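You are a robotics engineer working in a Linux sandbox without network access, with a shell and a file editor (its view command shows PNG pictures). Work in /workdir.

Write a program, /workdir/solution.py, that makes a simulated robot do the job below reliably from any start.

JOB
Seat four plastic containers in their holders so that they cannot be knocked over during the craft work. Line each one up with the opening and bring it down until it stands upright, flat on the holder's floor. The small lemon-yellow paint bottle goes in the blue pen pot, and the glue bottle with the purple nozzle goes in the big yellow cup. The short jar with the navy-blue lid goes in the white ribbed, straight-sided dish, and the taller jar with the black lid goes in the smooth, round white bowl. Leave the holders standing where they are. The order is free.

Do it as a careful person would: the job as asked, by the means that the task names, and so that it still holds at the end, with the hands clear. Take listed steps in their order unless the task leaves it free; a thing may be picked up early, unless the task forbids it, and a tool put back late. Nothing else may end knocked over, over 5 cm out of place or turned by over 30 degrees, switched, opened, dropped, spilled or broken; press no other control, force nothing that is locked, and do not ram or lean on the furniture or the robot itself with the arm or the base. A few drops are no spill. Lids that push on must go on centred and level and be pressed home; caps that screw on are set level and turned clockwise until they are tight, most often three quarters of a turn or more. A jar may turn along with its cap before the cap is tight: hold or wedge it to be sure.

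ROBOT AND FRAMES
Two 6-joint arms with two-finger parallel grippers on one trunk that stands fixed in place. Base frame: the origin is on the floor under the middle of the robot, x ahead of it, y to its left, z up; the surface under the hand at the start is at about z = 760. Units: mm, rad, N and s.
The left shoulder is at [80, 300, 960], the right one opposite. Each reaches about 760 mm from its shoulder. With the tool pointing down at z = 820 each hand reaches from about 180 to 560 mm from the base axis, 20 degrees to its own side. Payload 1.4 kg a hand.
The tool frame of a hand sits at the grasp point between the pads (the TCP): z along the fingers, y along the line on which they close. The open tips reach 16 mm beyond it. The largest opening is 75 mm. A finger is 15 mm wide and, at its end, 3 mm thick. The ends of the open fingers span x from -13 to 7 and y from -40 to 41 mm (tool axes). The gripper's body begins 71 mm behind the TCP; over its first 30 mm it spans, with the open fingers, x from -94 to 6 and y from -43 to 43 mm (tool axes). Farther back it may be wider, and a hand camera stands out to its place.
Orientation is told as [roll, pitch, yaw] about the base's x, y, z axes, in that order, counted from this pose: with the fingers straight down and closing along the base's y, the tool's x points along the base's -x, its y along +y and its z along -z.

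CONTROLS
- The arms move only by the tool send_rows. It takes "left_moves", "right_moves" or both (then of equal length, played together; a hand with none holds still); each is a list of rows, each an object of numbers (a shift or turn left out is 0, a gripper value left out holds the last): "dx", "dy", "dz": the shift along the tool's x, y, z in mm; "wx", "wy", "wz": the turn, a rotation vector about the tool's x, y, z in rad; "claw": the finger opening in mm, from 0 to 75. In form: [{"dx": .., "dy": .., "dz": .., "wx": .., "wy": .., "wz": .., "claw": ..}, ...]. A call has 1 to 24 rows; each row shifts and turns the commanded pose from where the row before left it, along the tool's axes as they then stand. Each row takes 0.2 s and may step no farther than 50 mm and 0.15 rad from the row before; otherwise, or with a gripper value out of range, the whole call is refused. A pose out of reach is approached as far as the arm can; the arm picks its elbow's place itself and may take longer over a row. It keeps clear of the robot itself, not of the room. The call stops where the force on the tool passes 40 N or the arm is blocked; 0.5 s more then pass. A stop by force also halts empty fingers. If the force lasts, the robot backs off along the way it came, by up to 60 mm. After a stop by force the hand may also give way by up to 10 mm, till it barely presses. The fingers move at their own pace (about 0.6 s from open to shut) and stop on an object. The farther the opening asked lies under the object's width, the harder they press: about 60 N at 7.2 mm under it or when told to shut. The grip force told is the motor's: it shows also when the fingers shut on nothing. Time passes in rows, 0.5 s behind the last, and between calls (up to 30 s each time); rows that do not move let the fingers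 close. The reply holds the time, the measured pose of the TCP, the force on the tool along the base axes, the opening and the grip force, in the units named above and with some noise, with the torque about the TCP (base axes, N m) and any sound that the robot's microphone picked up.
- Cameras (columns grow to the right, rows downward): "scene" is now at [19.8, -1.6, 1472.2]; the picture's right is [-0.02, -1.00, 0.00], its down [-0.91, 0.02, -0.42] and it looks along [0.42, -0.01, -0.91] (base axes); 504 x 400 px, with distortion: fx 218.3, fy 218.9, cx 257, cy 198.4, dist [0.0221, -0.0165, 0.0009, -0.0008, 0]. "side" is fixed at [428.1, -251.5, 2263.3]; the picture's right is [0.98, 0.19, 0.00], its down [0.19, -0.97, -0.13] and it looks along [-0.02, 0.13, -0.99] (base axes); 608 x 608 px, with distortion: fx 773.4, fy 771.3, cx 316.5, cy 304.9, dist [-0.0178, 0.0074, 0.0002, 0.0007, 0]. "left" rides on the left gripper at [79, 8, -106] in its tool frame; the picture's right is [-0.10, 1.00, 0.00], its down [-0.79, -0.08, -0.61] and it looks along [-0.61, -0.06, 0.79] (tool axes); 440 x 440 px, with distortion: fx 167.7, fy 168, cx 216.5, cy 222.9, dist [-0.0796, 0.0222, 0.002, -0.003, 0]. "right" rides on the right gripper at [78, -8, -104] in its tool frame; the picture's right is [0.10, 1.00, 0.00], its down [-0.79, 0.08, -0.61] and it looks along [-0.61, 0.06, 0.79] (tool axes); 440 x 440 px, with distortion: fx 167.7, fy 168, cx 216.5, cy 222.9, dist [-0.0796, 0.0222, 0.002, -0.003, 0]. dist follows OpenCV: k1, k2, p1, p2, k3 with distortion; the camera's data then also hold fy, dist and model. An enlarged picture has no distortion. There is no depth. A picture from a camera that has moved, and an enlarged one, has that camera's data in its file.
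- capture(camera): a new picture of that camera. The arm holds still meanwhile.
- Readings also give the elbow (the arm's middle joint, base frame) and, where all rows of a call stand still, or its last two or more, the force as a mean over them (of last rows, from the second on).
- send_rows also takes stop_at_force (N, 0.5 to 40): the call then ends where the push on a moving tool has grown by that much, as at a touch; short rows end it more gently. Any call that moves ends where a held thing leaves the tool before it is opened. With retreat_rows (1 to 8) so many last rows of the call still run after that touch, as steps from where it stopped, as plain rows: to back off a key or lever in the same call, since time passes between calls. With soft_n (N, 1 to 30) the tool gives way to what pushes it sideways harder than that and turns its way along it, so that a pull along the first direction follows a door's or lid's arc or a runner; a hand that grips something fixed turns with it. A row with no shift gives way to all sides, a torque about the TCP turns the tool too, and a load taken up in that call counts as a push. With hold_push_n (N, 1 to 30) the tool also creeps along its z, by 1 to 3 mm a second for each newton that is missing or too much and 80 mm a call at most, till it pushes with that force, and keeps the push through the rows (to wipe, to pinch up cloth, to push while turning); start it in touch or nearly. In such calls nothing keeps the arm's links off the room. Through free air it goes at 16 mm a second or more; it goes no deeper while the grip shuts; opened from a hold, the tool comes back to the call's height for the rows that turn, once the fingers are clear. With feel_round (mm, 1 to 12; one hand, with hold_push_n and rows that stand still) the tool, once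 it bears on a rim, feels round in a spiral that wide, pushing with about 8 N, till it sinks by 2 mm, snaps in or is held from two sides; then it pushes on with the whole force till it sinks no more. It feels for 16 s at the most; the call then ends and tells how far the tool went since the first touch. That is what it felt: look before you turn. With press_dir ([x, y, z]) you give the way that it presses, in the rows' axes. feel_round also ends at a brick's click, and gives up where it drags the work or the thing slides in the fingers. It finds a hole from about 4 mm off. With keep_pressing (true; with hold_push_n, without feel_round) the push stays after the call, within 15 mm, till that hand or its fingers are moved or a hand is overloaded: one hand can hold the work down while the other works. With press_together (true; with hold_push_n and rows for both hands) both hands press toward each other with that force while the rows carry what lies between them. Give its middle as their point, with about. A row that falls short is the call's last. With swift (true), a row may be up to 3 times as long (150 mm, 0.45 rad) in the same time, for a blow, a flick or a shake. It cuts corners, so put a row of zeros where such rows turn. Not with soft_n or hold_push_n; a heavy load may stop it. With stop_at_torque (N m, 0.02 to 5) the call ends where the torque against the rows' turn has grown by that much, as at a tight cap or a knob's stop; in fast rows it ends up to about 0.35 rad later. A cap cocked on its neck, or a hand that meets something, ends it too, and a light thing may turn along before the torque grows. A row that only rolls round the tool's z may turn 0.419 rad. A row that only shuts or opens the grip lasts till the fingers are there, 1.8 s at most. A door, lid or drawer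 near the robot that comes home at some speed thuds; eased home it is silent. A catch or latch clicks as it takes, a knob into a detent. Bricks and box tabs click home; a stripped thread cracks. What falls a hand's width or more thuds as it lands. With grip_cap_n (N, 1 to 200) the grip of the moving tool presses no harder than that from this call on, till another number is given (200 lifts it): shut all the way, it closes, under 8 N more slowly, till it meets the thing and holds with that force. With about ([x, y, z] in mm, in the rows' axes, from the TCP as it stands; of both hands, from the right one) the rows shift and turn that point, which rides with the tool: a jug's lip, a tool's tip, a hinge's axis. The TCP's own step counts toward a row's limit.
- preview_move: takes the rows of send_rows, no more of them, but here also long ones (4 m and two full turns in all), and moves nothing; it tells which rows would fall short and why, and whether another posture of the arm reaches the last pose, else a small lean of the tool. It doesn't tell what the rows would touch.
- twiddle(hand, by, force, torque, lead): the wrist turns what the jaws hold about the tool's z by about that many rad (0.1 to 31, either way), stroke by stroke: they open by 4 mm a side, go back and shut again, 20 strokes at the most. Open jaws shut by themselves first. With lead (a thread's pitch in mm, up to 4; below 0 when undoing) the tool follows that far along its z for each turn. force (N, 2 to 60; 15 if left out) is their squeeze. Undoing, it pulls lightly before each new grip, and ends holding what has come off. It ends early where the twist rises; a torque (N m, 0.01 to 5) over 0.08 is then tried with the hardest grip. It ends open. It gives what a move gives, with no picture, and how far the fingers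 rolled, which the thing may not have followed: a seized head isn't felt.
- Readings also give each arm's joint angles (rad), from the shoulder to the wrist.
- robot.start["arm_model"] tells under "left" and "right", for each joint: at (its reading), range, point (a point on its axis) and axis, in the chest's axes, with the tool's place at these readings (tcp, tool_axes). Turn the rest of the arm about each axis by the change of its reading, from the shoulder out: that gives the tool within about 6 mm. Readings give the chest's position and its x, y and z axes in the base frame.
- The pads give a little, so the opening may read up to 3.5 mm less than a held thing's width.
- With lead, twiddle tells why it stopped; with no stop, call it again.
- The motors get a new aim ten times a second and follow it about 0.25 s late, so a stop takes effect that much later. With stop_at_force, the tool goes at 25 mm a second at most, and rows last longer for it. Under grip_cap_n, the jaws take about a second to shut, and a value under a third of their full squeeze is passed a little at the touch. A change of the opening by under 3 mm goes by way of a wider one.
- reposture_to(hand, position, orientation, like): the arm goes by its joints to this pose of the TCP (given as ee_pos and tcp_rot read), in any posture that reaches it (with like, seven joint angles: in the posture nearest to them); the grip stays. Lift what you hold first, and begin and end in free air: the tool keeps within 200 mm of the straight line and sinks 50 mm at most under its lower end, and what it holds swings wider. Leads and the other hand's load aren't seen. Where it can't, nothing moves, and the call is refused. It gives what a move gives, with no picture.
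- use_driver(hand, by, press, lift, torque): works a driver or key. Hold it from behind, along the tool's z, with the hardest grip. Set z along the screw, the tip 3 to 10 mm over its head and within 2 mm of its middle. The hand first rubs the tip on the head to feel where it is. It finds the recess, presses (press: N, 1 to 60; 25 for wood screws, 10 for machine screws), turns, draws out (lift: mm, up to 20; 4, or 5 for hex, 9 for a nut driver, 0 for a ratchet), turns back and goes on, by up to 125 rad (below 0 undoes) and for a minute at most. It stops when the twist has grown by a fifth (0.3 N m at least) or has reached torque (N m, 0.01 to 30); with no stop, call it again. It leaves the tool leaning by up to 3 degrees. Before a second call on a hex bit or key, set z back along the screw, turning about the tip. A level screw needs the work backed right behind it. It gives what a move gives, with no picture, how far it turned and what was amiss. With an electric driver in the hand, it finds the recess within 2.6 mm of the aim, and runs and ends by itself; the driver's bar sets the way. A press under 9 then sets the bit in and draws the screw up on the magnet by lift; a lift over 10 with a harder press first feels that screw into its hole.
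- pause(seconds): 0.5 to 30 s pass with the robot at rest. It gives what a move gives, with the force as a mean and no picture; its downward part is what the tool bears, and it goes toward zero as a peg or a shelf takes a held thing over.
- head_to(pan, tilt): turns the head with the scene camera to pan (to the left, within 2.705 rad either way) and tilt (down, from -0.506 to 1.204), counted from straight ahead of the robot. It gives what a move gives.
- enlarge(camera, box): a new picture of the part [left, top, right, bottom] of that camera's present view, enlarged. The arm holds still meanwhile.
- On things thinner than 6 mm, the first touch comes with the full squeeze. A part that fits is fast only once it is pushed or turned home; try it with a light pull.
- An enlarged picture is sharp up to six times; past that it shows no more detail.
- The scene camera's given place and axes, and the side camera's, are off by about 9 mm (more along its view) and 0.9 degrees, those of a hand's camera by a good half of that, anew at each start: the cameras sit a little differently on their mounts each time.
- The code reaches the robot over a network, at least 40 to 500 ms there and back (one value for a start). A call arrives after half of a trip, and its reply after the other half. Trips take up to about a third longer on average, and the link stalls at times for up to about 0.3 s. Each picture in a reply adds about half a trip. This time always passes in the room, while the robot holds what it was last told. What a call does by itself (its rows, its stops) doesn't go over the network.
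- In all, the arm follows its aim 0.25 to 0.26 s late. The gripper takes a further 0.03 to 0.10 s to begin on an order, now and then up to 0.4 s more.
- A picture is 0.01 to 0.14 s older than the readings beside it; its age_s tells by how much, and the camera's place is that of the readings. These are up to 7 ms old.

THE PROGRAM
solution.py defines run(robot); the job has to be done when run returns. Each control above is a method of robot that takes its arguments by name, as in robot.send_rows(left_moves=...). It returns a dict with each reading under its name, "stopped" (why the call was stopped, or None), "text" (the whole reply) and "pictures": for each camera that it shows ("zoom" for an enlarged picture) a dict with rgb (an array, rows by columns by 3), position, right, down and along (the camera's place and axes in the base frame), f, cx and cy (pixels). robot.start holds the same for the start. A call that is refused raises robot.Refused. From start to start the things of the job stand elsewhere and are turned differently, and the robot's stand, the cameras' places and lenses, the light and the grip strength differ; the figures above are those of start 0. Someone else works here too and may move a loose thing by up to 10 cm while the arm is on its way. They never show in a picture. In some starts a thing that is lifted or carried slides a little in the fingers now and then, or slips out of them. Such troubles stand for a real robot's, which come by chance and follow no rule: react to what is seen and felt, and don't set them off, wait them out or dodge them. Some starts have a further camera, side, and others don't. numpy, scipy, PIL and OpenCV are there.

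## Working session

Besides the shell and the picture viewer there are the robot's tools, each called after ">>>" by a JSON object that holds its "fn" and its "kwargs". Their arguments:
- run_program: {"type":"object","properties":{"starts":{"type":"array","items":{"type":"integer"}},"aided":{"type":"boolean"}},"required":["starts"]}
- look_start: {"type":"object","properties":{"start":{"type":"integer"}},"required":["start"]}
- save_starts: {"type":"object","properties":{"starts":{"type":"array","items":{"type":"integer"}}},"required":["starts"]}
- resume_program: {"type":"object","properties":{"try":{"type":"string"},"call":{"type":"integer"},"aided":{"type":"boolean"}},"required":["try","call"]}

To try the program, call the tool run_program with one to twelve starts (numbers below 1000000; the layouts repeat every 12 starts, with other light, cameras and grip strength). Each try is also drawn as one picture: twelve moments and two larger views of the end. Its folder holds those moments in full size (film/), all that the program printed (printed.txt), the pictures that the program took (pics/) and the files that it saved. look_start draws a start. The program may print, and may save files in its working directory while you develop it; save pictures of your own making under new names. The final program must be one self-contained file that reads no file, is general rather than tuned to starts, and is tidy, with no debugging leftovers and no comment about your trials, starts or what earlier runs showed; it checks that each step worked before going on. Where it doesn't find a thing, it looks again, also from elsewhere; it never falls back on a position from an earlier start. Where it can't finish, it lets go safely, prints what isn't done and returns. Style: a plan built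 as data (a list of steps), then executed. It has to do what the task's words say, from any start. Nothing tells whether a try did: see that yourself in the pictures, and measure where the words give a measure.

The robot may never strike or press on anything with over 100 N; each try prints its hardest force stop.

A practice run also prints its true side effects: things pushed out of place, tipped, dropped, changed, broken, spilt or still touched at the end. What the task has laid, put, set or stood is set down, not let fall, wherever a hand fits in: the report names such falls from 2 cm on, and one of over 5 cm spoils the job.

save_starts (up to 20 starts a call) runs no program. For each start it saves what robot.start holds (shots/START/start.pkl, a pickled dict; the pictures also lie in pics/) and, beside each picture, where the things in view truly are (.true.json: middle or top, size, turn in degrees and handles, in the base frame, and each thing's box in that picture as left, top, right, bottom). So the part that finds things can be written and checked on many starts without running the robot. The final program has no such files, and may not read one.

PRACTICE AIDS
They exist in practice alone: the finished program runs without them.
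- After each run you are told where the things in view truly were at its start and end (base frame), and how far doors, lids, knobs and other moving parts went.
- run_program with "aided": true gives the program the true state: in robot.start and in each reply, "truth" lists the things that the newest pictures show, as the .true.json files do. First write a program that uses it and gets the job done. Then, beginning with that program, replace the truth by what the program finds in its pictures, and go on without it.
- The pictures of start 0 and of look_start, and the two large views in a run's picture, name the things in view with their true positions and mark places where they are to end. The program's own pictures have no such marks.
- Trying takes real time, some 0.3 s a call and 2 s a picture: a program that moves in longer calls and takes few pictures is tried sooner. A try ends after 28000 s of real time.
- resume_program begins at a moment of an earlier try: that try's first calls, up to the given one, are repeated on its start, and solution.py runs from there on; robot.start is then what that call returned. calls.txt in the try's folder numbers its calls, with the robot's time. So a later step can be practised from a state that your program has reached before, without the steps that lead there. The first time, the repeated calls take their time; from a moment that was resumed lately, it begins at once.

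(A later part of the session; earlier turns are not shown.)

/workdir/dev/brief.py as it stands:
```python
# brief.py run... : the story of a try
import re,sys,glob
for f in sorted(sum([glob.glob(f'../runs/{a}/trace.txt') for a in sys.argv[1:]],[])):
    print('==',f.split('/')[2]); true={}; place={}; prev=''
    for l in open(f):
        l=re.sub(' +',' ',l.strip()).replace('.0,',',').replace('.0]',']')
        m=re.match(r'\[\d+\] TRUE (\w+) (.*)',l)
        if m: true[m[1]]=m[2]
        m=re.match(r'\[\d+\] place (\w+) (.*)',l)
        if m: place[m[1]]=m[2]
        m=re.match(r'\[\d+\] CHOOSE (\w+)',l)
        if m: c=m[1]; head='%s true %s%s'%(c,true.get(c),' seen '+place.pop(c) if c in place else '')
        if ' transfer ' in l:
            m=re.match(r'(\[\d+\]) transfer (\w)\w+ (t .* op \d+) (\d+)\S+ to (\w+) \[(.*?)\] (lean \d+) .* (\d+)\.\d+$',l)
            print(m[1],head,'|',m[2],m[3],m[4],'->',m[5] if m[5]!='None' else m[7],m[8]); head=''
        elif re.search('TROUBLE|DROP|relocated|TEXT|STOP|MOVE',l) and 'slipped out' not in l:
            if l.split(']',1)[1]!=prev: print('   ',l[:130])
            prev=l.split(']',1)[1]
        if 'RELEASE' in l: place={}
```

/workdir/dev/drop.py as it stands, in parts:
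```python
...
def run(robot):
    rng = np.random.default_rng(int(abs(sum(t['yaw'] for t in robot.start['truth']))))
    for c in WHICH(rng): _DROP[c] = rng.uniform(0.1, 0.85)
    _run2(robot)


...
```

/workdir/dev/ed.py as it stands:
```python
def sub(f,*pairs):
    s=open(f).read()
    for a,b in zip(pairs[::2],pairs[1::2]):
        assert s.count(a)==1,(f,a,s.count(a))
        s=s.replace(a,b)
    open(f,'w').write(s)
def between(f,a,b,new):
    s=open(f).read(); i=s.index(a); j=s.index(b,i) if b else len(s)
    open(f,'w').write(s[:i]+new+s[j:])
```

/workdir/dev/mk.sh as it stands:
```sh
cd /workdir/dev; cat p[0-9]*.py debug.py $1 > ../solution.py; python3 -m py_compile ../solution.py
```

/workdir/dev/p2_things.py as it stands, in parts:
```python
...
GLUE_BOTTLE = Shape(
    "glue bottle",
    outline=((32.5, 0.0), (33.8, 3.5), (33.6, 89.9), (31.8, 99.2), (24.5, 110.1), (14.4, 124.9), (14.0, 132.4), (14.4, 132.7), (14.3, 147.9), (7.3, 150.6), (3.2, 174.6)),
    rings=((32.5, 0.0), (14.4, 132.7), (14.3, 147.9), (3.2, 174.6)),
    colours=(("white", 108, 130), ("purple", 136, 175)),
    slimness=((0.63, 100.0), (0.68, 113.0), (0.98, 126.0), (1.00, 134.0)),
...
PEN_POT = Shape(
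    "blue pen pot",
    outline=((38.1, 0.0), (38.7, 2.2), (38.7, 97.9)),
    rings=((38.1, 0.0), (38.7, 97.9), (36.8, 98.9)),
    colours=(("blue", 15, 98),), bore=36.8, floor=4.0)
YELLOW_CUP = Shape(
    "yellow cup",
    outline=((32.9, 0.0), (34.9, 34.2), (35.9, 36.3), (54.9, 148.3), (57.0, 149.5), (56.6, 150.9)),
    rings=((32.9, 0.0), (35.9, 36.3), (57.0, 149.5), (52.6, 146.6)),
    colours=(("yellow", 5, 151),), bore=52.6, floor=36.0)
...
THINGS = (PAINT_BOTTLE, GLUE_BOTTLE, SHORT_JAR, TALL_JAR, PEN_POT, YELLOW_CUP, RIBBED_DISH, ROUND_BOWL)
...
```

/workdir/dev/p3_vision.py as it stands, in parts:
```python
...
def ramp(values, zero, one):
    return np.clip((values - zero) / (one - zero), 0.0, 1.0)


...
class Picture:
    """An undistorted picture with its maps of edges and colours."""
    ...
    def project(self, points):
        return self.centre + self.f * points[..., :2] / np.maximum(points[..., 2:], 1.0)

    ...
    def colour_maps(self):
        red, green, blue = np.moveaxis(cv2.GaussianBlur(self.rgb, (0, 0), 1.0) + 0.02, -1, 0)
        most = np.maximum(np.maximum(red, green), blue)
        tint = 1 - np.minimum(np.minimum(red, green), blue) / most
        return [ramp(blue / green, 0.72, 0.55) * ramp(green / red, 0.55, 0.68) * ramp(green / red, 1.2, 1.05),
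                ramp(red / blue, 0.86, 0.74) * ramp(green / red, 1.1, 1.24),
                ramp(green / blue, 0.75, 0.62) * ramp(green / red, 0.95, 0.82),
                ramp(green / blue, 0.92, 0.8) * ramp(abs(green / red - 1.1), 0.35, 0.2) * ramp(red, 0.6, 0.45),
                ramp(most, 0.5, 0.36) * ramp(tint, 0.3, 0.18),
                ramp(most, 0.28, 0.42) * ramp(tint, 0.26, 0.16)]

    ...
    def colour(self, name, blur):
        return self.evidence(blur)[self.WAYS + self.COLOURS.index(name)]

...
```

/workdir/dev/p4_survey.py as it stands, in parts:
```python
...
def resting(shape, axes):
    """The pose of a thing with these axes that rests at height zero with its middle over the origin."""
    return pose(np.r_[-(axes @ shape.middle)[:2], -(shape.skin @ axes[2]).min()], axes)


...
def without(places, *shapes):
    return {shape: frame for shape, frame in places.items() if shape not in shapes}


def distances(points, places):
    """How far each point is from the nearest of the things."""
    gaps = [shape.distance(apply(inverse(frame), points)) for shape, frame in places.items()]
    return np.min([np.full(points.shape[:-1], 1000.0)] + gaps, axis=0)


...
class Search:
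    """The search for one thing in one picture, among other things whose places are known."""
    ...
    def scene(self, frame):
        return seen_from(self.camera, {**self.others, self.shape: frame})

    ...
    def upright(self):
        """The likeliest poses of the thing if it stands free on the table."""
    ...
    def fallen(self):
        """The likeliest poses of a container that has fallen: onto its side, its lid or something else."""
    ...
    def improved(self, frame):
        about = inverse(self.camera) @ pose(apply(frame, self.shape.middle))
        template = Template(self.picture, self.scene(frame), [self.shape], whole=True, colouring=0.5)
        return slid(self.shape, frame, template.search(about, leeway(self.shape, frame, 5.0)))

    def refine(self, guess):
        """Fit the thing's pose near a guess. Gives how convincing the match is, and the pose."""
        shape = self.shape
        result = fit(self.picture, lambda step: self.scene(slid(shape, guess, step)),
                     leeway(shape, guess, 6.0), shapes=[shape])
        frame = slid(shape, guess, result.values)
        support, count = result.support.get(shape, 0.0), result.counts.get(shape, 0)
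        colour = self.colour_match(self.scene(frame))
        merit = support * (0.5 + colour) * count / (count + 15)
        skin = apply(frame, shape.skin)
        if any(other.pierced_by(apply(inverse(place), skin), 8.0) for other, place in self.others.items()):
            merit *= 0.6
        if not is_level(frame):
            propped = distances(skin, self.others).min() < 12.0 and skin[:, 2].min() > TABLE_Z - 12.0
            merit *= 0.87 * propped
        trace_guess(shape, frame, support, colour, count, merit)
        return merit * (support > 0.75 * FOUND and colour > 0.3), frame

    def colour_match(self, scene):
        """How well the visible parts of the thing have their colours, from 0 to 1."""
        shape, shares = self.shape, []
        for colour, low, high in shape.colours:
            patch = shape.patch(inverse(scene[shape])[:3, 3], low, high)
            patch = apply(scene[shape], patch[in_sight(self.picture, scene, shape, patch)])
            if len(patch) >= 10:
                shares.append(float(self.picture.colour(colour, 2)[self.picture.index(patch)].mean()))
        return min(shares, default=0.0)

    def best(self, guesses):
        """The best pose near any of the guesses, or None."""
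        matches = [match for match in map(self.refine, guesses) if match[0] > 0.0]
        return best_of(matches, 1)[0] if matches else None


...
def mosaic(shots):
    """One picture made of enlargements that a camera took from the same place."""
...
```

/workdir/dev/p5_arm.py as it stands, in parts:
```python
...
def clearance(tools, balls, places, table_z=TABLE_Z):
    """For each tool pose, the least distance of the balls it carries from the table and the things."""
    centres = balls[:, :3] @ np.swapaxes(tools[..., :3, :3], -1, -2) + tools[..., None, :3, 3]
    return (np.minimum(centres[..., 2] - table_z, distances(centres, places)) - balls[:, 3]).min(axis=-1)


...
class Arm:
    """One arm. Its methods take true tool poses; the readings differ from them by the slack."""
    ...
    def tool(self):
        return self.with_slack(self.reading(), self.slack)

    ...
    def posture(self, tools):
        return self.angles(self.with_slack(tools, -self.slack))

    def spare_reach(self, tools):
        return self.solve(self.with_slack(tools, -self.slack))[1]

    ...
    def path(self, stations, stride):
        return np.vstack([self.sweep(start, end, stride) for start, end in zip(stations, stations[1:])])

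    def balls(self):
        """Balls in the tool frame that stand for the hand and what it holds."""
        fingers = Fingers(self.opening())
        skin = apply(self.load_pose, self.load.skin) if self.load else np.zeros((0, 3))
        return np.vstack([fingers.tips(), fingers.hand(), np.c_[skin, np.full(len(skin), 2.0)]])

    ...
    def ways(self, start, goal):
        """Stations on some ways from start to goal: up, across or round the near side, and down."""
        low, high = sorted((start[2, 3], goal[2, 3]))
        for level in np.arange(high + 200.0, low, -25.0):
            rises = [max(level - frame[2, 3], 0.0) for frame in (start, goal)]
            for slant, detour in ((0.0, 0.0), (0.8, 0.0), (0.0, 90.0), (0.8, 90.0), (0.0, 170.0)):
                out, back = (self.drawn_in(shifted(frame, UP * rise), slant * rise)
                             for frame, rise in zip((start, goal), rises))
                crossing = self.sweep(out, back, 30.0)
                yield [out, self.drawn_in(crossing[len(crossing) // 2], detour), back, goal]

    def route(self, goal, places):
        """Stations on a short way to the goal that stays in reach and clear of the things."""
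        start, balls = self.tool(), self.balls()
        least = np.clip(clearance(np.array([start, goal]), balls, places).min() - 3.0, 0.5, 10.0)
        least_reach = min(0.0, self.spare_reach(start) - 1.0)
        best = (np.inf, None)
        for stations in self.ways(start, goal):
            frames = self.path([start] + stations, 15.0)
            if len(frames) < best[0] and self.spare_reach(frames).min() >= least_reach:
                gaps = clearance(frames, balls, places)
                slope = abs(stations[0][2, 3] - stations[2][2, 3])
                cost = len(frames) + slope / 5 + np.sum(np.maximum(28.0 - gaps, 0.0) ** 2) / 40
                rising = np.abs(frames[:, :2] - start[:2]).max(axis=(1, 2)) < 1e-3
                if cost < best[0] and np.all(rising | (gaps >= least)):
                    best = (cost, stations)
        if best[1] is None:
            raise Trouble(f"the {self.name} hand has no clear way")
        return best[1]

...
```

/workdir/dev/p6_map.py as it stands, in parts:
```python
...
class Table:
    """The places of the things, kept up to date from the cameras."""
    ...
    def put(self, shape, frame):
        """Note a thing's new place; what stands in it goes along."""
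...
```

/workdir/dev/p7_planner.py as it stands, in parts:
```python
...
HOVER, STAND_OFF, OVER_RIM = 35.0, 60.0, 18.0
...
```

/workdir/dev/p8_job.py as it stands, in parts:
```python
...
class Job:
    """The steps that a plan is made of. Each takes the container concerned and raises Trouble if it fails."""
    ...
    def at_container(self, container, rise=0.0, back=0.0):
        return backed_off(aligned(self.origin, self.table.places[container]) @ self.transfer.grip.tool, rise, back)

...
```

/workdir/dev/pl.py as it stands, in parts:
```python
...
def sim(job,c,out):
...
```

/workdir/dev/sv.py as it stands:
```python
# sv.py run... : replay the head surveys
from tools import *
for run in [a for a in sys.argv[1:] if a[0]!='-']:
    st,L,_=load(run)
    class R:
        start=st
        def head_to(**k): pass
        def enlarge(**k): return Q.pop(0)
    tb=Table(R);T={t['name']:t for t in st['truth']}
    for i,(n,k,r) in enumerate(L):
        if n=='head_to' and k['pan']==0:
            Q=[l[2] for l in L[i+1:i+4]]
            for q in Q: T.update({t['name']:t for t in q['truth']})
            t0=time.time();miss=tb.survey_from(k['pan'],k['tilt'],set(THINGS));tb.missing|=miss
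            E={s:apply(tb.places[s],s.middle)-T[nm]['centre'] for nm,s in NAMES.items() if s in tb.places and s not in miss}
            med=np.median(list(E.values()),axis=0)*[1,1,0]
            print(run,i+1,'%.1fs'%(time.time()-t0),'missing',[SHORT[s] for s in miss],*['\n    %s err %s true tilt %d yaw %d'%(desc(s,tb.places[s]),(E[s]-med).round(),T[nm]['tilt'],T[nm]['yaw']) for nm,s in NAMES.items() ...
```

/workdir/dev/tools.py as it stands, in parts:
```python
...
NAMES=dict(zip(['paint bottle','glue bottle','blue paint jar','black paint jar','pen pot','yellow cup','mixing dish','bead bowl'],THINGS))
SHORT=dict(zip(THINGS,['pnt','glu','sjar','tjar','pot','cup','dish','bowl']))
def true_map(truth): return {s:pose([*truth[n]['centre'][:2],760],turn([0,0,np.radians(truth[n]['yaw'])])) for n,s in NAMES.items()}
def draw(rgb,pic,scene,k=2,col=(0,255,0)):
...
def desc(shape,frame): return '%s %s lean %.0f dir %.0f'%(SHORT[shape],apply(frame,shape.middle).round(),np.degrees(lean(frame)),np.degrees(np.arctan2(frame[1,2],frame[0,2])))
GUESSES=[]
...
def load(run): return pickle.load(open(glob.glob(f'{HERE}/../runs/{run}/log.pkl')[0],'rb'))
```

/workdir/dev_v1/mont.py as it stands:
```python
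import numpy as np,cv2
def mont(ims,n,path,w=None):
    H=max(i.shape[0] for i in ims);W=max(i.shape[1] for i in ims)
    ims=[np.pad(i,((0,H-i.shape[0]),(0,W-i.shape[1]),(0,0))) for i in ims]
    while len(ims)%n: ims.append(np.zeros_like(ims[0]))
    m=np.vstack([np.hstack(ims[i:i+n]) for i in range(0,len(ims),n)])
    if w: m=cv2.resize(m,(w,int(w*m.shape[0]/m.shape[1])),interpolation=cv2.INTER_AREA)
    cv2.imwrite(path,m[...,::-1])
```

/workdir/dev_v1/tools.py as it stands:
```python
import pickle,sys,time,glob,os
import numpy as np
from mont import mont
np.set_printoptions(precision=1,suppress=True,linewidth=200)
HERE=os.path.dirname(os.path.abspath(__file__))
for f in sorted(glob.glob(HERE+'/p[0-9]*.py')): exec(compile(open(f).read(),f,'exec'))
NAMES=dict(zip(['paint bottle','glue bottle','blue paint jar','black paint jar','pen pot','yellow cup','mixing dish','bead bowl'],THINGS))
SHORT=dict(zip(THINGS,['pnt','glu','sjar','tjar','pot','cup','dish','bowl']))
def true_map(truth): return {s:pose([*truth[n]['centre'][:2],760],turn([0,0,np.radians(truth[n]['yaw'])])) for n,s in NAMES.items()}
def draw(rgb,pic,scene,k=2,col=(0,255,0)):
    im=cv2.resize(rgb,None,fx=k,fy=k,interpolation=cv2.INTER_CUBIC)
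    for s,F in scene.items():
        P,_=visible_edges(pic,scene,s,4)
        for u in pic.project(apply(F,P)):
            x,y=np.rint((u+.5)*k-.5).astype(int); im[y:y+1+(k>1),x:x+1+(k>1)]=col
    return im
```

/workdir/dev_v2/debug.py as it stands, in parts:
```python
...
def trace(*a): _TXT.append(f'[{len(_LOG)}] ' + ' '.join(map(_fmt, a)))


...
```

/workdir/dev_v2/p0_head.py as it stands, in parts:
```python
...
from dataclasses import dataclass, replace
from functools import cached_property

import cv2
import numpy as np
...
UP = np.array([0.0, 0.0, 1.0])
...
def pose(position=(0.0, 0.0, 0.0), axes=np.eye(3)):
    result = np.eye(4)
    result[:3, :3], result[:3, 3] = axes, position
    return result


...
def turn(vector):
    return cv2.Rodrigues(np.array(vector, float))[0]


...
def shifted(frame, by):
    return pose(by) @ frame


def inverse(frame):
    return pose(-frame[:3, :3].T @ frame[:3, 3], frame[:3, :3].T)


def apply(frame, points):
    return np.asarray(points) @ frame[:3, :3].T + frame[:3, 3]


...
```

View /workdir/runs/016_start5/film.png

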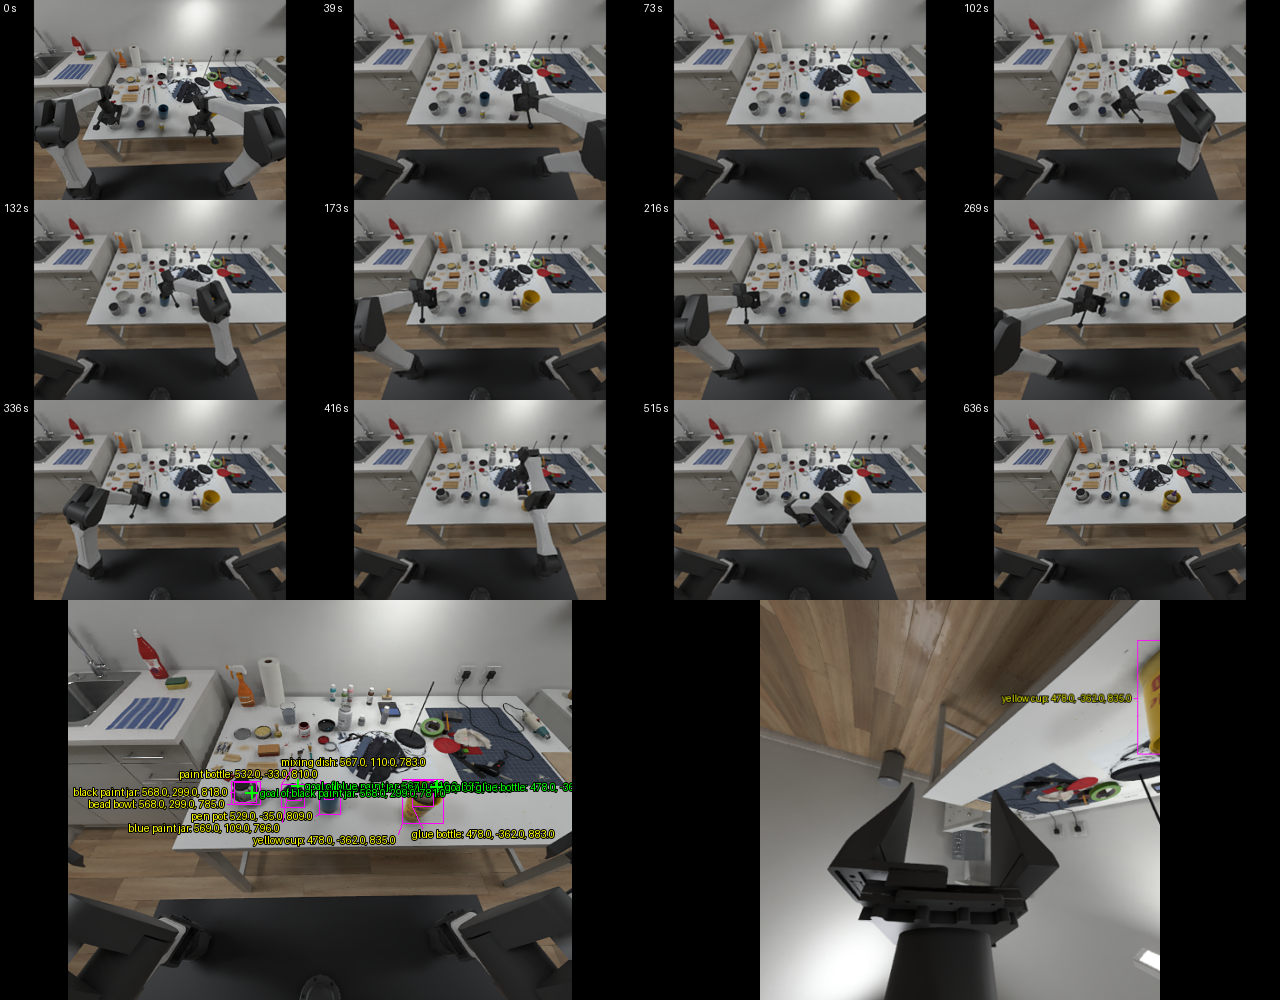

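```bash
cd /workdir/dev && grep -E "^\[(17[89]|18[0-9]|19[0-9]|20[0-9]|21[0-9]|22[0-9])\].*(TRUE sjar|survey|table|place|miss|closed)" ../runs/016_start0/trace.txt | cut -c1-150; grep -n head_to ../runs/016_start0/calls.txt | sed -n 12,22p | cut -c1-60
```

```text
[178]   table [  5.4  -3.7 -11.3] [-0.   3.9 -2.2] cup=0.66/23 pot=0.81/69 bowl=0.64/88
[179]       TRUE sjar [430.0, 151.0, 789.0] 90 -127.00
[189] survey -10.31 [-0.7 -1.1] cup=0.79 glu=0.79 pot=0.72 tjar=0.83 bowl=0.80 dish=0.78
[189] survey -9.92 [-0.6 -1. ] cup=0.79 glu=0.79 pot=0.72 tjar=0.83 bowl=0.80 dish=0.78
[193] survey -11.53 [-0.4 -1.2] cup=0.75 glu=0.78 pot=0.72 tjar=0.84 bowl=0.75 dish=0.79
[193] survey -11.54 [-0.4 -1.2] cup=0.75 glu=0.77 pot=0.72 tjar=0.84 bowl=0.76 dish=0.79
[197] survey -12.18 [-0.8 -1.1] cup=0.81 glu=0.79 pot=0.74 tjar=0.40 bowl=0.81 dish=0.80
[197] survey -12.27 [-0.8 -1.1] cup=0.81 glu=0.80 pot=0.73 bowl=0.80 dish=0.80 sjar=0.31
[199]   table [  3.4 -15.5  -5.2] [ 0.   3.5 -2.5] bowl=0.71/184 tjar=0.83/80
[201]   table [ 2.5 -8.  -6.6] [-0.2  3.6 -2.3] pot=0.74/84 bowl=0.69/186 dish=0.68/144 tjar=0.77/44
[201]   table [ 2.2 -7.9 -6.5] [-0.2  3.6 -2.3] pot=0.74/84 bowl=0.69/186 dish=0.68/144 tjar=0.77/43 sjar=0.44/86
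[203]   table [ 4.6  0.9 -9.8] [-0.2  3.8 -2.2] cup=0.80/36 pot=0.76/143 dish=0.76/147
[203]   table [ 4.5  1.3 -9.8] [-0.2  3.7 -2.2] cup=0.80/36 pot=0.76/143 dish=0.76/147 sjar=0.33/119
[207]   table [  3.5 -11.6   6.4] [-2.2 -3.5  5.1] cup=0.76/263 pot=0.82/38 glu=0.84/125
[209]   table [-0.1 -7.9  4.7] [-2.2 -3.4  4.9] cup=0.77/56 pot=0.76/180 bowl=0.63/49 dish=0.69/126
[209]   table [ 0.  -7.8  4.7] [-2.2 -3.4  4.9] cup=0.78/56 pot=0.77/180 bowl=0.65/49 dish=0.69/126 sjar=0.35/70
[211]   table [-4.5 -6.6  2. ] [-2.1 -3.2  4.6] pot=0.81/135 bowl=0.66/96 dish=0.78/134 tjar=0.77/80
[211]   table [-4.5 -6.6  2. ] [-2.  -3.2  4.6] pot=0.81/135 bowl=0.67/96 dish=0.78/134 tjar=0.77/80 sjar=0.62/100
[211]     place sjar [436.5 139.4 789. ] lean 90 dir 146
[215]   table [ 2.8 -5.5 -8.5] [ 0.4  3.7 -3. ] cup=0.65/93 pot=0.74/117 bowl=0.72/134 dish=0.71/130 glu=0.66/34 sjar=0.67/102
[215]     place sjar [435.2 139.9 789. ] lean 90 dir 144
[217]   table [ 4.2 -6.3 -9.6] [ 0.9  3.6 -3.1] cup=0.65/64 pot=0.75/63 bowl=0.66/108 dish=0.73/149 sjar=0.81/140
[217]     place sjar [434.2 140.1 789. ] lean 90 dir 143
[220]   table [  6.   -3.8 -10.5] [ 1.   3.6 -3.2] cup=0.72/52 pot=0.74/40 bowl=0.71/89 dish=0.65/165 sjar=0.78/164
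[220]     place sjar [434.2 140.4 789. ] lean 90 dir 143
[220]  miss [ 3.2  2.  -0.1] [ 0.2 -0.1 -0.4] 3.76 75.00
[222]   table [  6.6  -3.9 -10.8] [ 0.9  3.7 -3.2] cup=0.74/37 pot=0.78/34 bowl=0.56/78 dish=0.58/72 sjar=0.77/168
[222]     place sjar [434.1 140.2 789. ] lean 90 dir 143
[222]  miss [-0.2 -0.3 -0.9] [-0.2  0.2 -0.2] 0.60 75.00
[223]       TRUE sjar [430.0, 150.0, 788.0] 90 -126.00
[223]  closed 56.10 60.10
[224]       TRUE sjar [432.0, 149.0, 815.0] 91 -126.00
[225]   table [  6.1  -3.6 -12.2] [ 1.   3.7 -3.2] cup=0.68/54 bowl=0.74/82
[226]       TRUE sjar [445.0, 135.0, 863.0] 67 -66.00
[227]       TRUE sjar [444.0, 117.0, 856.0] 15 1.00
[228]       TRUE sjar [441.0, 111.0, 855.0] 5 
[229]   table [11.4 -7.6 -6.4] [-1.1  0.7 -2.9] cup=0.62/34 pot=0.62/114 dish=0.70/137
155:155 303.0 s head_to
159:159 314.8 s head_to
163:163 321.7 s head_to
186:186 368.5 s head_to
190:190 381.6 s head_to
194:194 392.4 s head_to
245:245 544.7 s head_to
249:249 549.5 s head_to
253:253 556.8 s head_to
273:273 607.8 s head_to
277:277 612.6 s head_to
```

```bash
cd /workdir/dev && cat > sv1.py <<'E'
# sv1.py run call name : search one thing in one head picture, and refine from the truth
from tools import *
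st,L,F=load(sys.argv[1]); i=int(sys.argv[2]); S={v:k for k,v in SHORT.items()}; s=S[sys.argv[3]]
m=mosaic([l[2]['pictures']['zoom'] for l in L[i:i+3]]); pic=Picture(m)
sc={S[k]:v for k,v in [f for f in F if f[0]==i+3][0][2].items()}; sc.pop(s,None)
T={t['name']:t for t in st['truth']}
for l in L[:i+3]: T.update({t['name']:t for t in l[2].get('truth',[])})
cam=pose([*T['pen pot']['centre'][:2],760],turn(.8*UP))@inverse(sc[PEN_POT]); others={k:cam@v for k,v in sc.items()}
se=Search(pic,cam,s,others); t=T[[n for n in NAMES if NAMES[n] is s][0]]; print(t['centre'],t['tilt'],t['yaw'])
b=se.best(se.upright()+se.fallen())
for g in sorted(GUESSES,key=lambda g:-g[5])[:5]: print('  ?',desc(*g[:2]),'sup %.2f col %.2f n %d merit %.2f'%g[2:])
GUESSES.clear()
f=se.best([se.improved(pose([*t['centre'][:2],760])@resting(s,turn(UP*a)@turn((np.radians(t['tilt']//45*45),0,0)))) for a in np.arange(0,6.28,.26)])
g=max(GUESSES,key=lambda g:g[2]); print('truth',desc(*g[:2]),'sup %.2f col %.2f n %d merit %.2f'%g[2:])
u=pic.project(apply(inverse(cam),t['centre'])).astype(int); sl=np.s_[max(0,u[1]-70):u[1]+70,u[0]-100:u[0]+100]
rgb=m['rgb'].clip(0,255).astype(np.uint8); d=draw(rgb,pic,se.scene(g[1]),3)[3*sl[0].start:3*sl[0].stop,3*sl[1].start:3*sl[1].stop]
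col=[c for c,_,_ in s.colours if c!='white'][0]
mont([d,cv2.resize(np.dstack([pic.colour(col,2)[sl]*255]*3).astype(np.uint8),None,fx=3,fy=3)],2,'../v/a.png',None)
E
python3 sv1.py 016_start0 186 sjar
```

```text
[430.0, 151.0, 789.0] 90 -127.0
  ? sjar [429. 153. 789.] lean 90 dir 143 sup 0.65 col 0.21 n 130 merit 0.41
  ? sjar [429. 153. 789.] lean 90 dir 143 sup 0.65 col 0.21 n 130 merit 0.41
  ? sjar [429. 153. 789.] lean 90 dir 143 sup 0.65 col 0.21 n 130 merit 0.41
  ? sjar [ 694. -191.  790.] lean 0 dir 0 sup 0.28 col 0.53 n 102 merit 0.25
  ? sjar [ 761. -140.  789.] lean 90 dir -165 sup 0.21 col 0.78 n 97 merit 0.24
truth sjar [429. 153. 789.] lean 90 dir 143 sup 0.65 col 0.21 n 130 merit 0.42
```

View /workdir/v/a.png

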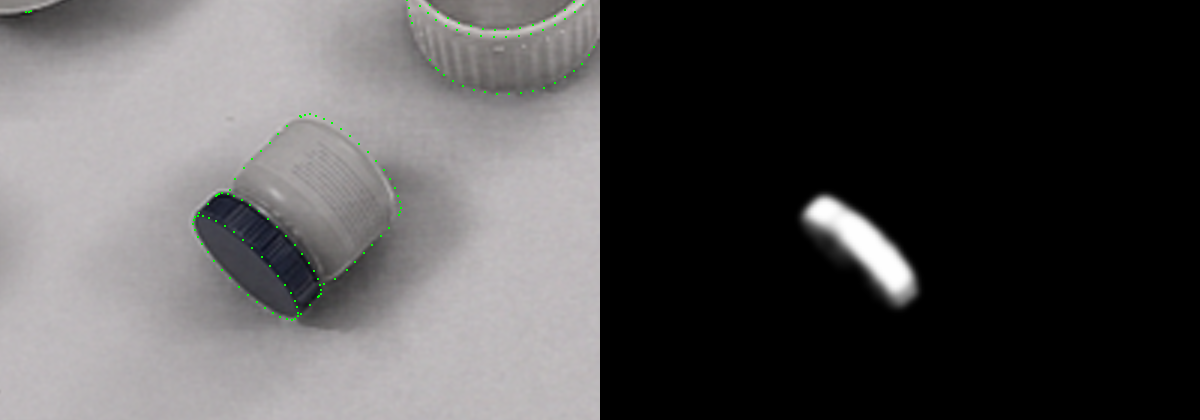

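```bash
cd /workdir/dev && python3 - <<'E'
from ed import *
sub('p4_survey.py','merit = support * (0.5 + colour) * count / (count + 15)','merit = (support - 0.2) * (0.5 + colour) * count / (count + 15)',
'merit *= 0.87 * propped','merit *= 0.82 * propped','merit *= 0.6\n','merit *= 0.5\n',
'return min(shares, default=0.0)','return min(shares, default=0.0) ** 0.5')
sub('p3_vision.py','ramp(green / blue, 0.92, 0.8)','ramp(green / blue, 0.95, 0.83)')
E
cat > t5.py <<'E'
import sys; sys.argv+=['0','0','x']
exec(open('pl.py').read())
st=pickle.load(open('../shots/5/start.pkl','rb')); T=true_map({t['name']:t for t in load('016_start5')[0]['truth']})
class R: start=st
job=Job(R)
for s,f in T.items(): job.table.put(s,shifted(f,[14,16,0]))
job.table.put(YELLOW_CUP,pose([478+14,-362+16,760]))
c=GLUE_BOTTLE; job.table.put(c,pose([555.4,-272.1,760])@resting(c,turn(UP*np.radians(84))@turn((np.pi/2,0,0)))); out=[desc(c,job.table.places[c])]
try: sim(job,c,out)
except Trouble:
    arm=job.arm; g=job.at_container(c,HOVER,STAND_OFF); s=arm.tool()
    for w in list(arm.ways(s,g))[-45::2]:
        fr=arm.path([s]+w,15.); ga=clearance(fr,arm.balls(),job.table.places); r=arm.spare_reach(fr)
        print(w[2][:3,3],'g%.0f@%d r%.0f@%d/%d'%(ga.min(),ga.argmin(),r.min(),r.argmin(),len(r)),np.degrees(arm.posture(fr[r.argmin()])))
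print(out)
E
python3 t5.py
```

```text
['glu [ 555. -272.  781.] lean 90 dir -6', 'r t120 h139 783->lean90 2890 (2s)', 'l t-60 h139 120->lean0 1003 (3s)', 'r t35 h139 1->SEAT 3 (0s)']
```

```bash
cd /workdir/dev && cat > replay.py <<'E'
# replay.py run last_call [-v] : run the present code on the logged replies
from tools import *
class End(Exception): pass
class Mock:
    Refused=End
    def __init__(s,run,last): s.start,s.L,_=load(run); s.i=0; s.last=last
    def __getattr__(s,n):
        def call(**k):
            if s.i>=s.last or s.L[s.i][0]!=n: print('replay ends at',s.i,n); raise SystemExit
            s.i+=1; return s.L[s.i-1][2]
        return call
JOBS=[]; _init=Job.__init__
def init(self,robot): _init(self,robot); JOBS.append(self)
Job.__init__=init
_route=Arm.route
def DIAG(arm,g,places):
    try: return _route(arm,g,places)
    except Trouble:
        s=arm.tool(); print('  ROUTE gaps',clearance(np.array([s,g]),arm.balls(),places),'reach',arm.spare_reach(np.array([s,g])),s[:3,3],np.degrees(arm.posture(s)),g[:3,3],np.degrees(arm.posture(g)))
        for w in list(arm.ways(s,g))[-25::3]:
            fr=arm.path([s]+w,15.); ga=clearance(fr,arm.balls(),places); r=arm.spare_reach(fr)
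            print(w[2][:3,3],'g%.0f@%d r%.0f@%d/%d'%(ga.min(),ga.argmin(),r.min(),r.argmin(),len(r)),np.degrees(arm.posture(fr[r.argmin()])))
        raise
Arm.route=DIAG
if __name__=='__main__':
    M=Mock(sys.argv[1],int(sys.argv[2])); run(M)
E
python3 replay.py 016_start5 30
```

```text
replay ends at 20 enlarge
```

```bash
cd /workdir/dev && python3 - <<'E'
from ed import *
sub('replay.py',"        def call(**k):\n","        def call(**k):\n            if any('claw' in r and 'dx' in r for a,v in s.L[s.i][1].items() if 'moves' in a for r in v): s.i+=1\n")
E
python3 replay.py 016_start5 30
```

```text
carry: the glue bottle slipped out of the fingers
  ROUTE gaps [265.7  21. ] reach [110.2  25. ] [ 179.4 -532.5 1042.6] [ -66.7 -112.    97.2   55.     1.9   -0. ] [ 585.7 -257.9  877.8] [  6.6 -38.7  39.3  55.9 -13.8  10.9]
[ 585.7 -257.9  992.6] g21@49 r-24@41/50 [  6.6 -31.2   0.   87.6 -13.8  10.9]
[ 494.1 -265.3  992.6] g7@45 r25@49/50 [  6.6 -38.7  39.3  55.9 -13.8  10.9]
[ 514.1 -263.7  967.6] g7@42 r25@46/47 [  6.6 -38.7  39.3  55.9 -13.8  10.9]
[ 585.7 -257.9  967.6] g21@54 r-12@48/55 [  6.6 -28.8   0.   85.3 -13.8  10.9]
[ 585.7 -257.9  942.6] g21@49 r-0@44/50 [  6.6 -33.9  15.4  74.9 -13.8  10.9]
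[ 585.7 -257.9  917.6] g6@34 r10@42/46 [  6.6 -37.5  28.   66.  -13.8  10.9]
[ 554.  -260.5  917.6] g-2@42 r25@47/48 [  6.6 -38.7  39.3  55.9 -13.8  10.9]
[ 573.9 -258.9  892.6] g-3@34 r25@44/45 [  6.6 -38.7  39.3  55.9 -13.8  10.9]
[ 585.7 -257.9  892.6] g-3@40 r20@48/50 [  6.6 -38.6  35.7  59.3 -13.8  10.9]
approach: the right hand has no clear way
replay ends at 30 send_rows
```

```bash
cd /workdir/dev && python3 - <<'E'
from ed import *
sub('p5_arm.py','for slant, detour in ((0.0, 0.0), (0.8, 0.0), (0.0, 90.0), (0.8, 90.0), (0.0, 170.0)):','for slant, detour in product((0.0, 0.4, 0.8), (0.0, 90.0, 170.0)):','.min() - 3.0, 0.5, 10.0)','.min() - 3.0, 0.5, 6.0)')
sub('p0_head.py','from functools import cached_property\n','from functools import cached_property\nfrom itertools import product\n')
E
cat > move.py <<'E'


# ---- practice only: make the map wrong, as if a thing had been moved
_MOVE, _BLIND = {}, {}
_travel, _look, _choose = Job.travel, Table.look, Job.choose
_rng = None


def _shift(table, shape):
    frame = table.places[shape]
    for _ in range(500):
        a = _rng.uniform(0, 6.3); new = shifted(frame, _rng.uniform(40, 100) * np.array([np.cos(a), np.sin(a), 0]))
        if distances(apply(new, shape.skin), without(table.places, shape)).min() > 25 and 385 < new[0, 3] < 620: break
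    table.places[shape] = new
    _BLIND[shape] = _MOVE.pop(shape)
    trace('      MOVE', shape, (frame - new)[:3, 3], 'blind', _BLIND[shape])


def _moving_choose(self, container):
    if container in _MOVE: _shift(self.table, container)
    return _choose(self, container)


def _moving_travel(self, container, goal_of, wanted):
    if wanted in _MOVE and wanted.bore:
        _shift(self.table, wanted); _choose(self, container)
    return _travel(self, container, goal_of, wanted)


def _blind_look(self, arm, wanted=None, sought=()):
    hidden = {s: self.places.pop(s) for s, n in _BLIND.items() if n > 0 and s in self.places}
    for s in hidden: _BLIND[s] -= 1
    try: return _look(self, arm, None if wanted in hidden else wanted, sought)
    finally: self.places.update(hidden)


Job.travel, Table.look, Job.choose = _moving_travel, _blind_look, _moving_choose
_moving_choose.__name__ = 'choose'
TRANSFER = tuple(_moving_choose if a is _choose else a for a in TRANSFER)
_run2 = run


def run(robot):
    global _rng
    _rng = np.random.default_rng(int(abs(sum(t['yaw'] for t in robot.start['truth']))))
    for s in THINGS: _MOVE[s] = int(_rng.integers(2 if s.bore else 3))
    _run2(robot)
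E
sh mk.sh move.py
(python3 sv.py $(cd ../runs; ls -d 011_start[046] 012_* 015_*) > a.txt 2>&1 &)
```

```text
(no output)
```

>>> {"fn": "run_program", "kwargs": {"starts": [7,8,9,10], "aided": true}}

```text
start 7: the program ran to its end; ended at 466 s after 263 calls; force stops 0; side effects: none; picture: runs/017_start7/film.png
truly, at the start (base frame, mm): paint bottle middle [439.0, 24.0, 806.0], turned -50.0 degrees; pen pot middle [522.0, -175.0, 809.0], turned 173.0 degrees; blue paint jar middle [430.0, 130.0, 788.0], turned -90.0 degrees; mixing dish middle [570.0, 113.0, 783.0], turned -44.0 degrees; glue bottle middle [413.0, -216.0, 847.0], turned -176.0 degrees; yellow cup middle [515.0, -359.0, 835.0], turned -44.0 degrees; black paint jar middle [416.0, 317.0, 804.0], turned 64.0 degrees; bead bowl middle [601.0, 273.0, 785.0], turned 98.0 degrees; black paint lid middle [416.0, 317.0, 845.0], turned 64.0 degrees; blue paint lid middle [430.0, 130.0, 813.0], turned -90.0 degrees; bottle cap middle [439.0, 24.0, 848.0], turned -51.0 degrees; small wooden heart middle [679.0, 410.0, 763.0], turned -80.0 degrees; pine plaque middle [730.0, 270.0, 766.0], turned -90.0 degrees; wooden star middle [743.0, 476.0, 763.0], turned -70.0 degrees; fine brush middle [749.0, 141.0, 764.0], turned -2.0 degrees; slatted wooden heart middle [829.0, -218.0, 764.0], turned 154.0 degrees
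truly, at the end (base frame, mm): paint bottle middle [527.0, -176.0, 810.0], turned -76.0 degrees; pen pot middle [522.0, -175.0, 809.0], turned 173.0 degrees; blue paint jar middle [571.0, 113.0, 796.0], turned -77.0 degrees; mixing dish middle [570.0, 113.0, 783.0], turned -44.0 degrees; glue bottle middle [516.0, -360.0, 884.0], turned 161.0 degrees; yellow cup middle [517.0, -359.0, 835.0], turned -44.0 degrees; black paint jar middle [601.0, 273.0, 818.0], turned 58.0 degrees; bead bowl middle [601.0, 273.0, 785.0], turned 98.0 degrees
approach: the glue bottle has moved
carry: the blue pen pot is not where it was
carry: the ribbed dish has moved

start 8: the program ran to its end; ended at 559 s after 306 calls; force stops 0; side effects: none; picture: runs/017_start8/film.png
truly, at the start (base frame, mm): paint bottle middle [561.0, 46.0, 806.0], turned -157.0 degrees; pen pot middle [483.0, -67.0, 809.0], turned -44.0 degrees; blue paint jar middle [430.0, 180.0, 788.0], turned -90.0 degrees; mixing dish middle [550.0, 159.0, 783.0], turned -15.0 degrees; glue bottle middle [412.0, 35.0, 847.0], turned -15.0 degrees; yellow cup middle [527.0, -252.0, 835.0], turned 58.0 degrees; black paint jar middle [402.0, 345.0, 804.0], turned 144.0 degrees; bead bowl middle [543.0, 421.0, 785.0], turned 102.0 degrees; black paint lid middle [402.0, 345.0, 845.0], turned 144.0 degrees; blue paint lid middle [430.0, 180.0, 813.0], turned -90.0 degrees; bottle cap middle [561.0, 46.0, 848.0], turned -157.0 degrees; small wooden heart middle [679.0, 460.0, 763.0], turned -80.0 degrees; pine plaque middle [730.0, 320.0, 766.0], turned -90.0 degrees; fine brush middle [749.0, 191.0, 764.0], turned -2.0 degrees; wooden star middle [743.0, 526.0, 763.0], turned -70.0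 degrees; wide brush middle [760.0, 146.0, 765.0], turned 2.0 degrees
truly, at the end (base frame, mm): paint bottle middle [487.0, -65.0, 810.0], turned 178.0 degrees; pen pot middle [483.0, -67.0, 809.0], turned -44.0 degrees; blue paint jar middle [552.0, 163.0, 796.0], turned -97.0 degrees; mixing dish middle [550.0, 159.0, 783.0], turned -15.0 degrees; glue bottle middle [529.0, -252.0, 883.0], turned -60.0 degrees; yellow cup middle [529.0, -251.0, 835.0], turned 59.0 degrees; black paint jar middle [543.0, 421.0, 818.0], turned 142.0 degrees; bead bowl middle [543.0, 421.0, 785.0], turned 102.0 degrees; black paint lid middle [543.0, 421.0, 859.0], turned 142.0 degrees
approach: the glue bottle has moved
approach: the lemon-yellow paint bottle has moved
carry: the blue pen pot has moved
approach: the jar with the black lid has moved
carry: the jar with the black lid slipped out of the fingers
approach: the jar with the navy-blue lid has moved

start 9: the program ran to its end; ended at 513 s after 299 calls; force stops 0; side effects: none; picture: runs/017_start9/film.png
truly, at the start (base frame, mm): paint bottle middle [454.0, 39.0, 806.0], turned 167.0 degrees; pen pot middle [503.0, -84.0, 809.0], turned -159.0 degrees; blue paint jar middle [430.0, 180.0, 788.0], turned -90.0 degrees; mixing dish middle [561.0, 43.0, 783.0], turned 91.0 degrees; glue bottle middle [497.0, -193.0, 847.0], turned 52.0 degrees; yellow cup middle [514.0, -344.0, 835.0], turned -111.0 degrees; black paint jar middle [440.0, 444.0, 804.0], turned 134.0 degrees; bead bowl middle [444.0, 302.0, 785.0], turned 101.0 degrees; blue paint lid middle [430.0, 180.0, 813.0], turned -90.0 degrees; black paint lid middle [440.0, 444.0, 845.0], turned 134.0 degrees; bottle cap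 middle [454.0, 39.0, 848.0], turned 167.0 degrees; small wooden heart middle [679.0, 460.0, 763.0], turned -80.0 degrees; pine plaque middle [730.0, 320.0, 766.0], turned -90.0 degrees; fine brush middle [749.0, 191.0, 764.0], turned -2.0 degrees; wooden star middle [743.0, 526.0, 763.0], turned -70.0 degrees; wide brush middle [760.0, 146.0, 765.0], turned 2.0 degrees
truly, at the end (base frame, mm): paint bottle middle [508.0, -82.0, 810.0], turned 151.0 degrees; pen pot middle [503.0, -84.0, 809.0], turned -159.0 degrees; blue paint jar middle [563.0, 43.0, 796.0], turned -116.0 degrees; mixing dish middle [561.0, 43.0, 783.0], turned 91.0 degrees; glue bottle middle [514.0, -346.0, 883.0], turned 24.0 degrees; yellow cup middle [513.0, -346.0, 835.0], turned -112.0 degrees; black paint jar middle [444.0, 302.0, 818.0], turned 118.0 degrees; bead bowl middle [444.0, 302.0, 785.0], turned 101.0 degrees; black paint lid middle [443.0, 301.0, 859.0], turned 118.0 degrees
carry: the yellow cup is not where it was
approach: the lemon-yellow paint bottle has moved
carry: the blue pen pot has moved
approach: the jar with the navy-blue lid is now better placed for the other hand
carry: the ribbed dish is not where it was

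start 10: the program ran to its end; ended at 540 s after 297 calls; force stops 0; side effects: none; picture: runs/017_start10/film.png
truly, at the start (base frame, mm): paint bottle middle [446.0, 20.0, 806.0], turned -152.0 degrees; pen pot middle [599.0, -116.0, 809.0], turned 164.0 degrees; blue paint jar middle [480.0, 130.0, 788.0], turned -90.0 degrees; mixing dish middle [595.0, 69.0, 783.0], turned -174.0 degrees; glue bottle middle [462.0, -124.0, 847.0], turned -125.0 degrees; yellow cup middle [466.0, -295.0, 835.0], turned -9.0 degrees; black paint jar middle [458.0, 283.0, 804.0], turned -21.0 degrees; bead bowl middle [595.0, 237.0, 785.0], turned 20.0 degrees; black paint lid middle [458.0, 283.0, 845.0], turned -21.0 degrees; blue paint lid middle [480.0, 130.0, 813.0], turned -90.0 degrees; bottle cap middle [446.0, 20.0, 848.0], turned -152.0 degrees; small wooden heart middle [729.0, 410.0, 763.0], turned -80.0 degrees; pine plaque middle [780.0, 270.0, 766.0], turned -90.0 degrees; wooden star middle [793.0, 476.0, 763.0], turned -70.0 degrees
truly, at the end (base frame, mm): paint bottle middle [602.0, -116.0, 810.0], turned -159.0 degrees; pen pot middle [599.0, -116.0, 809.0], turned 164.0 degrees; blue paint jar middle [599.0, 67.0, 796.0], turned -76.0 degrees; mixing dish middle [595.0, 69.0, 783.0], turned -174.0 degrees; glue bottle middle [469.0, -295.0, 883.0], turned -156.0 degrees; yellow cup middle [469.0, -295.0, 835.0], turned -9.0 degrees; black paint jar middle [595.0, 237.0, 818.0], turned -27.0 degrees; bead bowl middle [595.0, 237.0, 785.0], turned 20.0 degrees
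carry: the yellow cup has moved
carry: the blue pen pot is not where it was
approach: the jar with the black lid has moved
carry: the round bowl is not where it was
```

```bash
cd /workdir/dev; grep -B1 -e '^  ' -e "missing \['" a.txt | grep -v '^--' | cut -c1-150; wc -l a.txt; python3 brief.py '017_start9' 017_start10 | grep -v " | "; grep -h -B8 "slipped" ../runs/017_start8/trace.txt | cut -c1-120
```

```text
011_start6 142 9.4s missing [] 
    sjar [540.  86. 789.] lean 90 dir -159 err [-4. -0.  0.] true tilt 90 yaw -70
011_start6 152 2.0s missing [] 
    sjar [540.  86. 789.] lean 90 dir -159 err [-4. -0.  0.] true tilt 90 yaw -70
011_start6 162 1.3s missing [] 
    sjar [540.  86. 789.] lean 90 dir -159 err [-4. -0.  0.] true tilt 90 yaw -70
114 a.txt
== 017_start10
    [8] MOVE glu [ 1.6 -57.3 0. ] blind 1
    [12] relocated glu [ 469.8 -108.8 760. ]
    [22] MOVE cup [-12.4 48.1 0. ] blind 0
    [24] relocated cup None
    [27] relocated cup [ 477.4 -277.3 760. ]
    [27] TROUBLE the yellow cup has moved
    [88] MOVE pnt [-1.9 58.8 0. ] blind 0
    [90] relocated pnt [452.9 35.5 760. ]
    [101] MOVE pot [44.1 76. 0. ] blind 1
    [106] relocated pot [ 604.8 -103.6 760. ]
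    [106] TROUBLE the blue pen pot is not where it was
    [108] relocated pot [ 604.8 -103.8 760. ]
    [110] relocated pot [ 609. -100.4 760. ]
    [170] MOVE tjar [44. 37.7 0. ] blind 2
    [178] relocated tjar [465.9 293.2 760. ]
    [178] TROUBLE the jar with the black lid has moved
    [198] MOVE bowl [84.3 2.9 0. ] blind 0
    [200] relocated bowl None
    [202] TROUBLE the round bowl is not where it was
    [204] relocated bowl None
    [227] MOVE sjar [ 45.6 -61.7 0. ] blind 0
    [229] relocated sjar [493. 141.1 760. ]
    [240] MOVE dish [ 57.7 -12.4 0. ] blind 0
    [242] relocated dish [605. 83.6 760. ]
== 017_start9
    [8] MOVE glu [-77.2 33.4 0. ] blind 0
    [10] relocated glu [ 488.5 -183.7 760. ]
    [20] MOVE cup [ -8.7 -44.3 0. ] blind 0
    [22] relocated cup None
    [24] TROUBLE the yellow cup is not where it was
    [26] relocated cup None
    [30] relocated cup [ 510.3 -335.9 760. ]
    [87] MOVE pnt [ 48.2 -44.1 0. ] blind 2
    [95] relocated pnt [449.6 46.3 760. ]
    [95] TROUBLE the lemon-yellow paint bottle has moved
    [116] MOVE pot [-60.5 -3.4 0. ] blind 1
    [120] relocated pot [505.2 -77. 760. ]
    [120] TROUBLE the blue pen pot has moved
    [144] MOVE tjar [-34.3 -72.4 0. ] blind 0
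    [146] relocated tjar [443.9 448.6 760. ]
    [156] MOVE bowl [-64.5 -0.5 0. ] blind 0
    [158] relocated bowl [449.4 306.8 760. ]
    [179] MOVE sjar [39.7 -7.8 0. ] blind 0
    [181] relocated bowl None
    [181] relocated sjar [431.9 186.5 760. ]
    [181] TROUBLE the jar with the navy-blue lid is now better placed for the other hand
    [201] MOVE dish [-12.7 -46.2 0. ] blind 0
    [203] relocated dish [562.5 44.7 760. ]
    [206] relocated dish [561.7 44.2 760. ]
    [206] TROUBLE the ribbed dish is not where it was
    [208] relocated dish [563.5 41.1 760. ]
    [210] relocated dish None
[175]   track stay [ 0.4 -0.2 -0.3] [ 0.1 -0.3 -0. ] tjar=0.70 tjar=0.70 tjar=197
[175]   table [ 3.3 -7.6 -2.6] [-0.5  0.  -0.4] bowl=0.72/78 dish=0.73/127 sjar=0.56/40
[175] CHECK_HOLD tjar
[175] CARRY tjar
[175]       MOVE bowl [-69.1 -63.1   0. ] blind 1
[175] transfer left t 35 h 83 op 75 0.00 to bowl [619.1 476.2 774. ] lean 0 [34.6  0.6 -0.9] 346.46
[176]       TRUE tjar [410.0, 323.0, 804.0] 0 
[176]       STOP stopped in row 8 (left hand): the held thing left the tool; the commanded pose is now the measured one
[176] TROUBLE the jar with the black lid slipped out of the fingers
```

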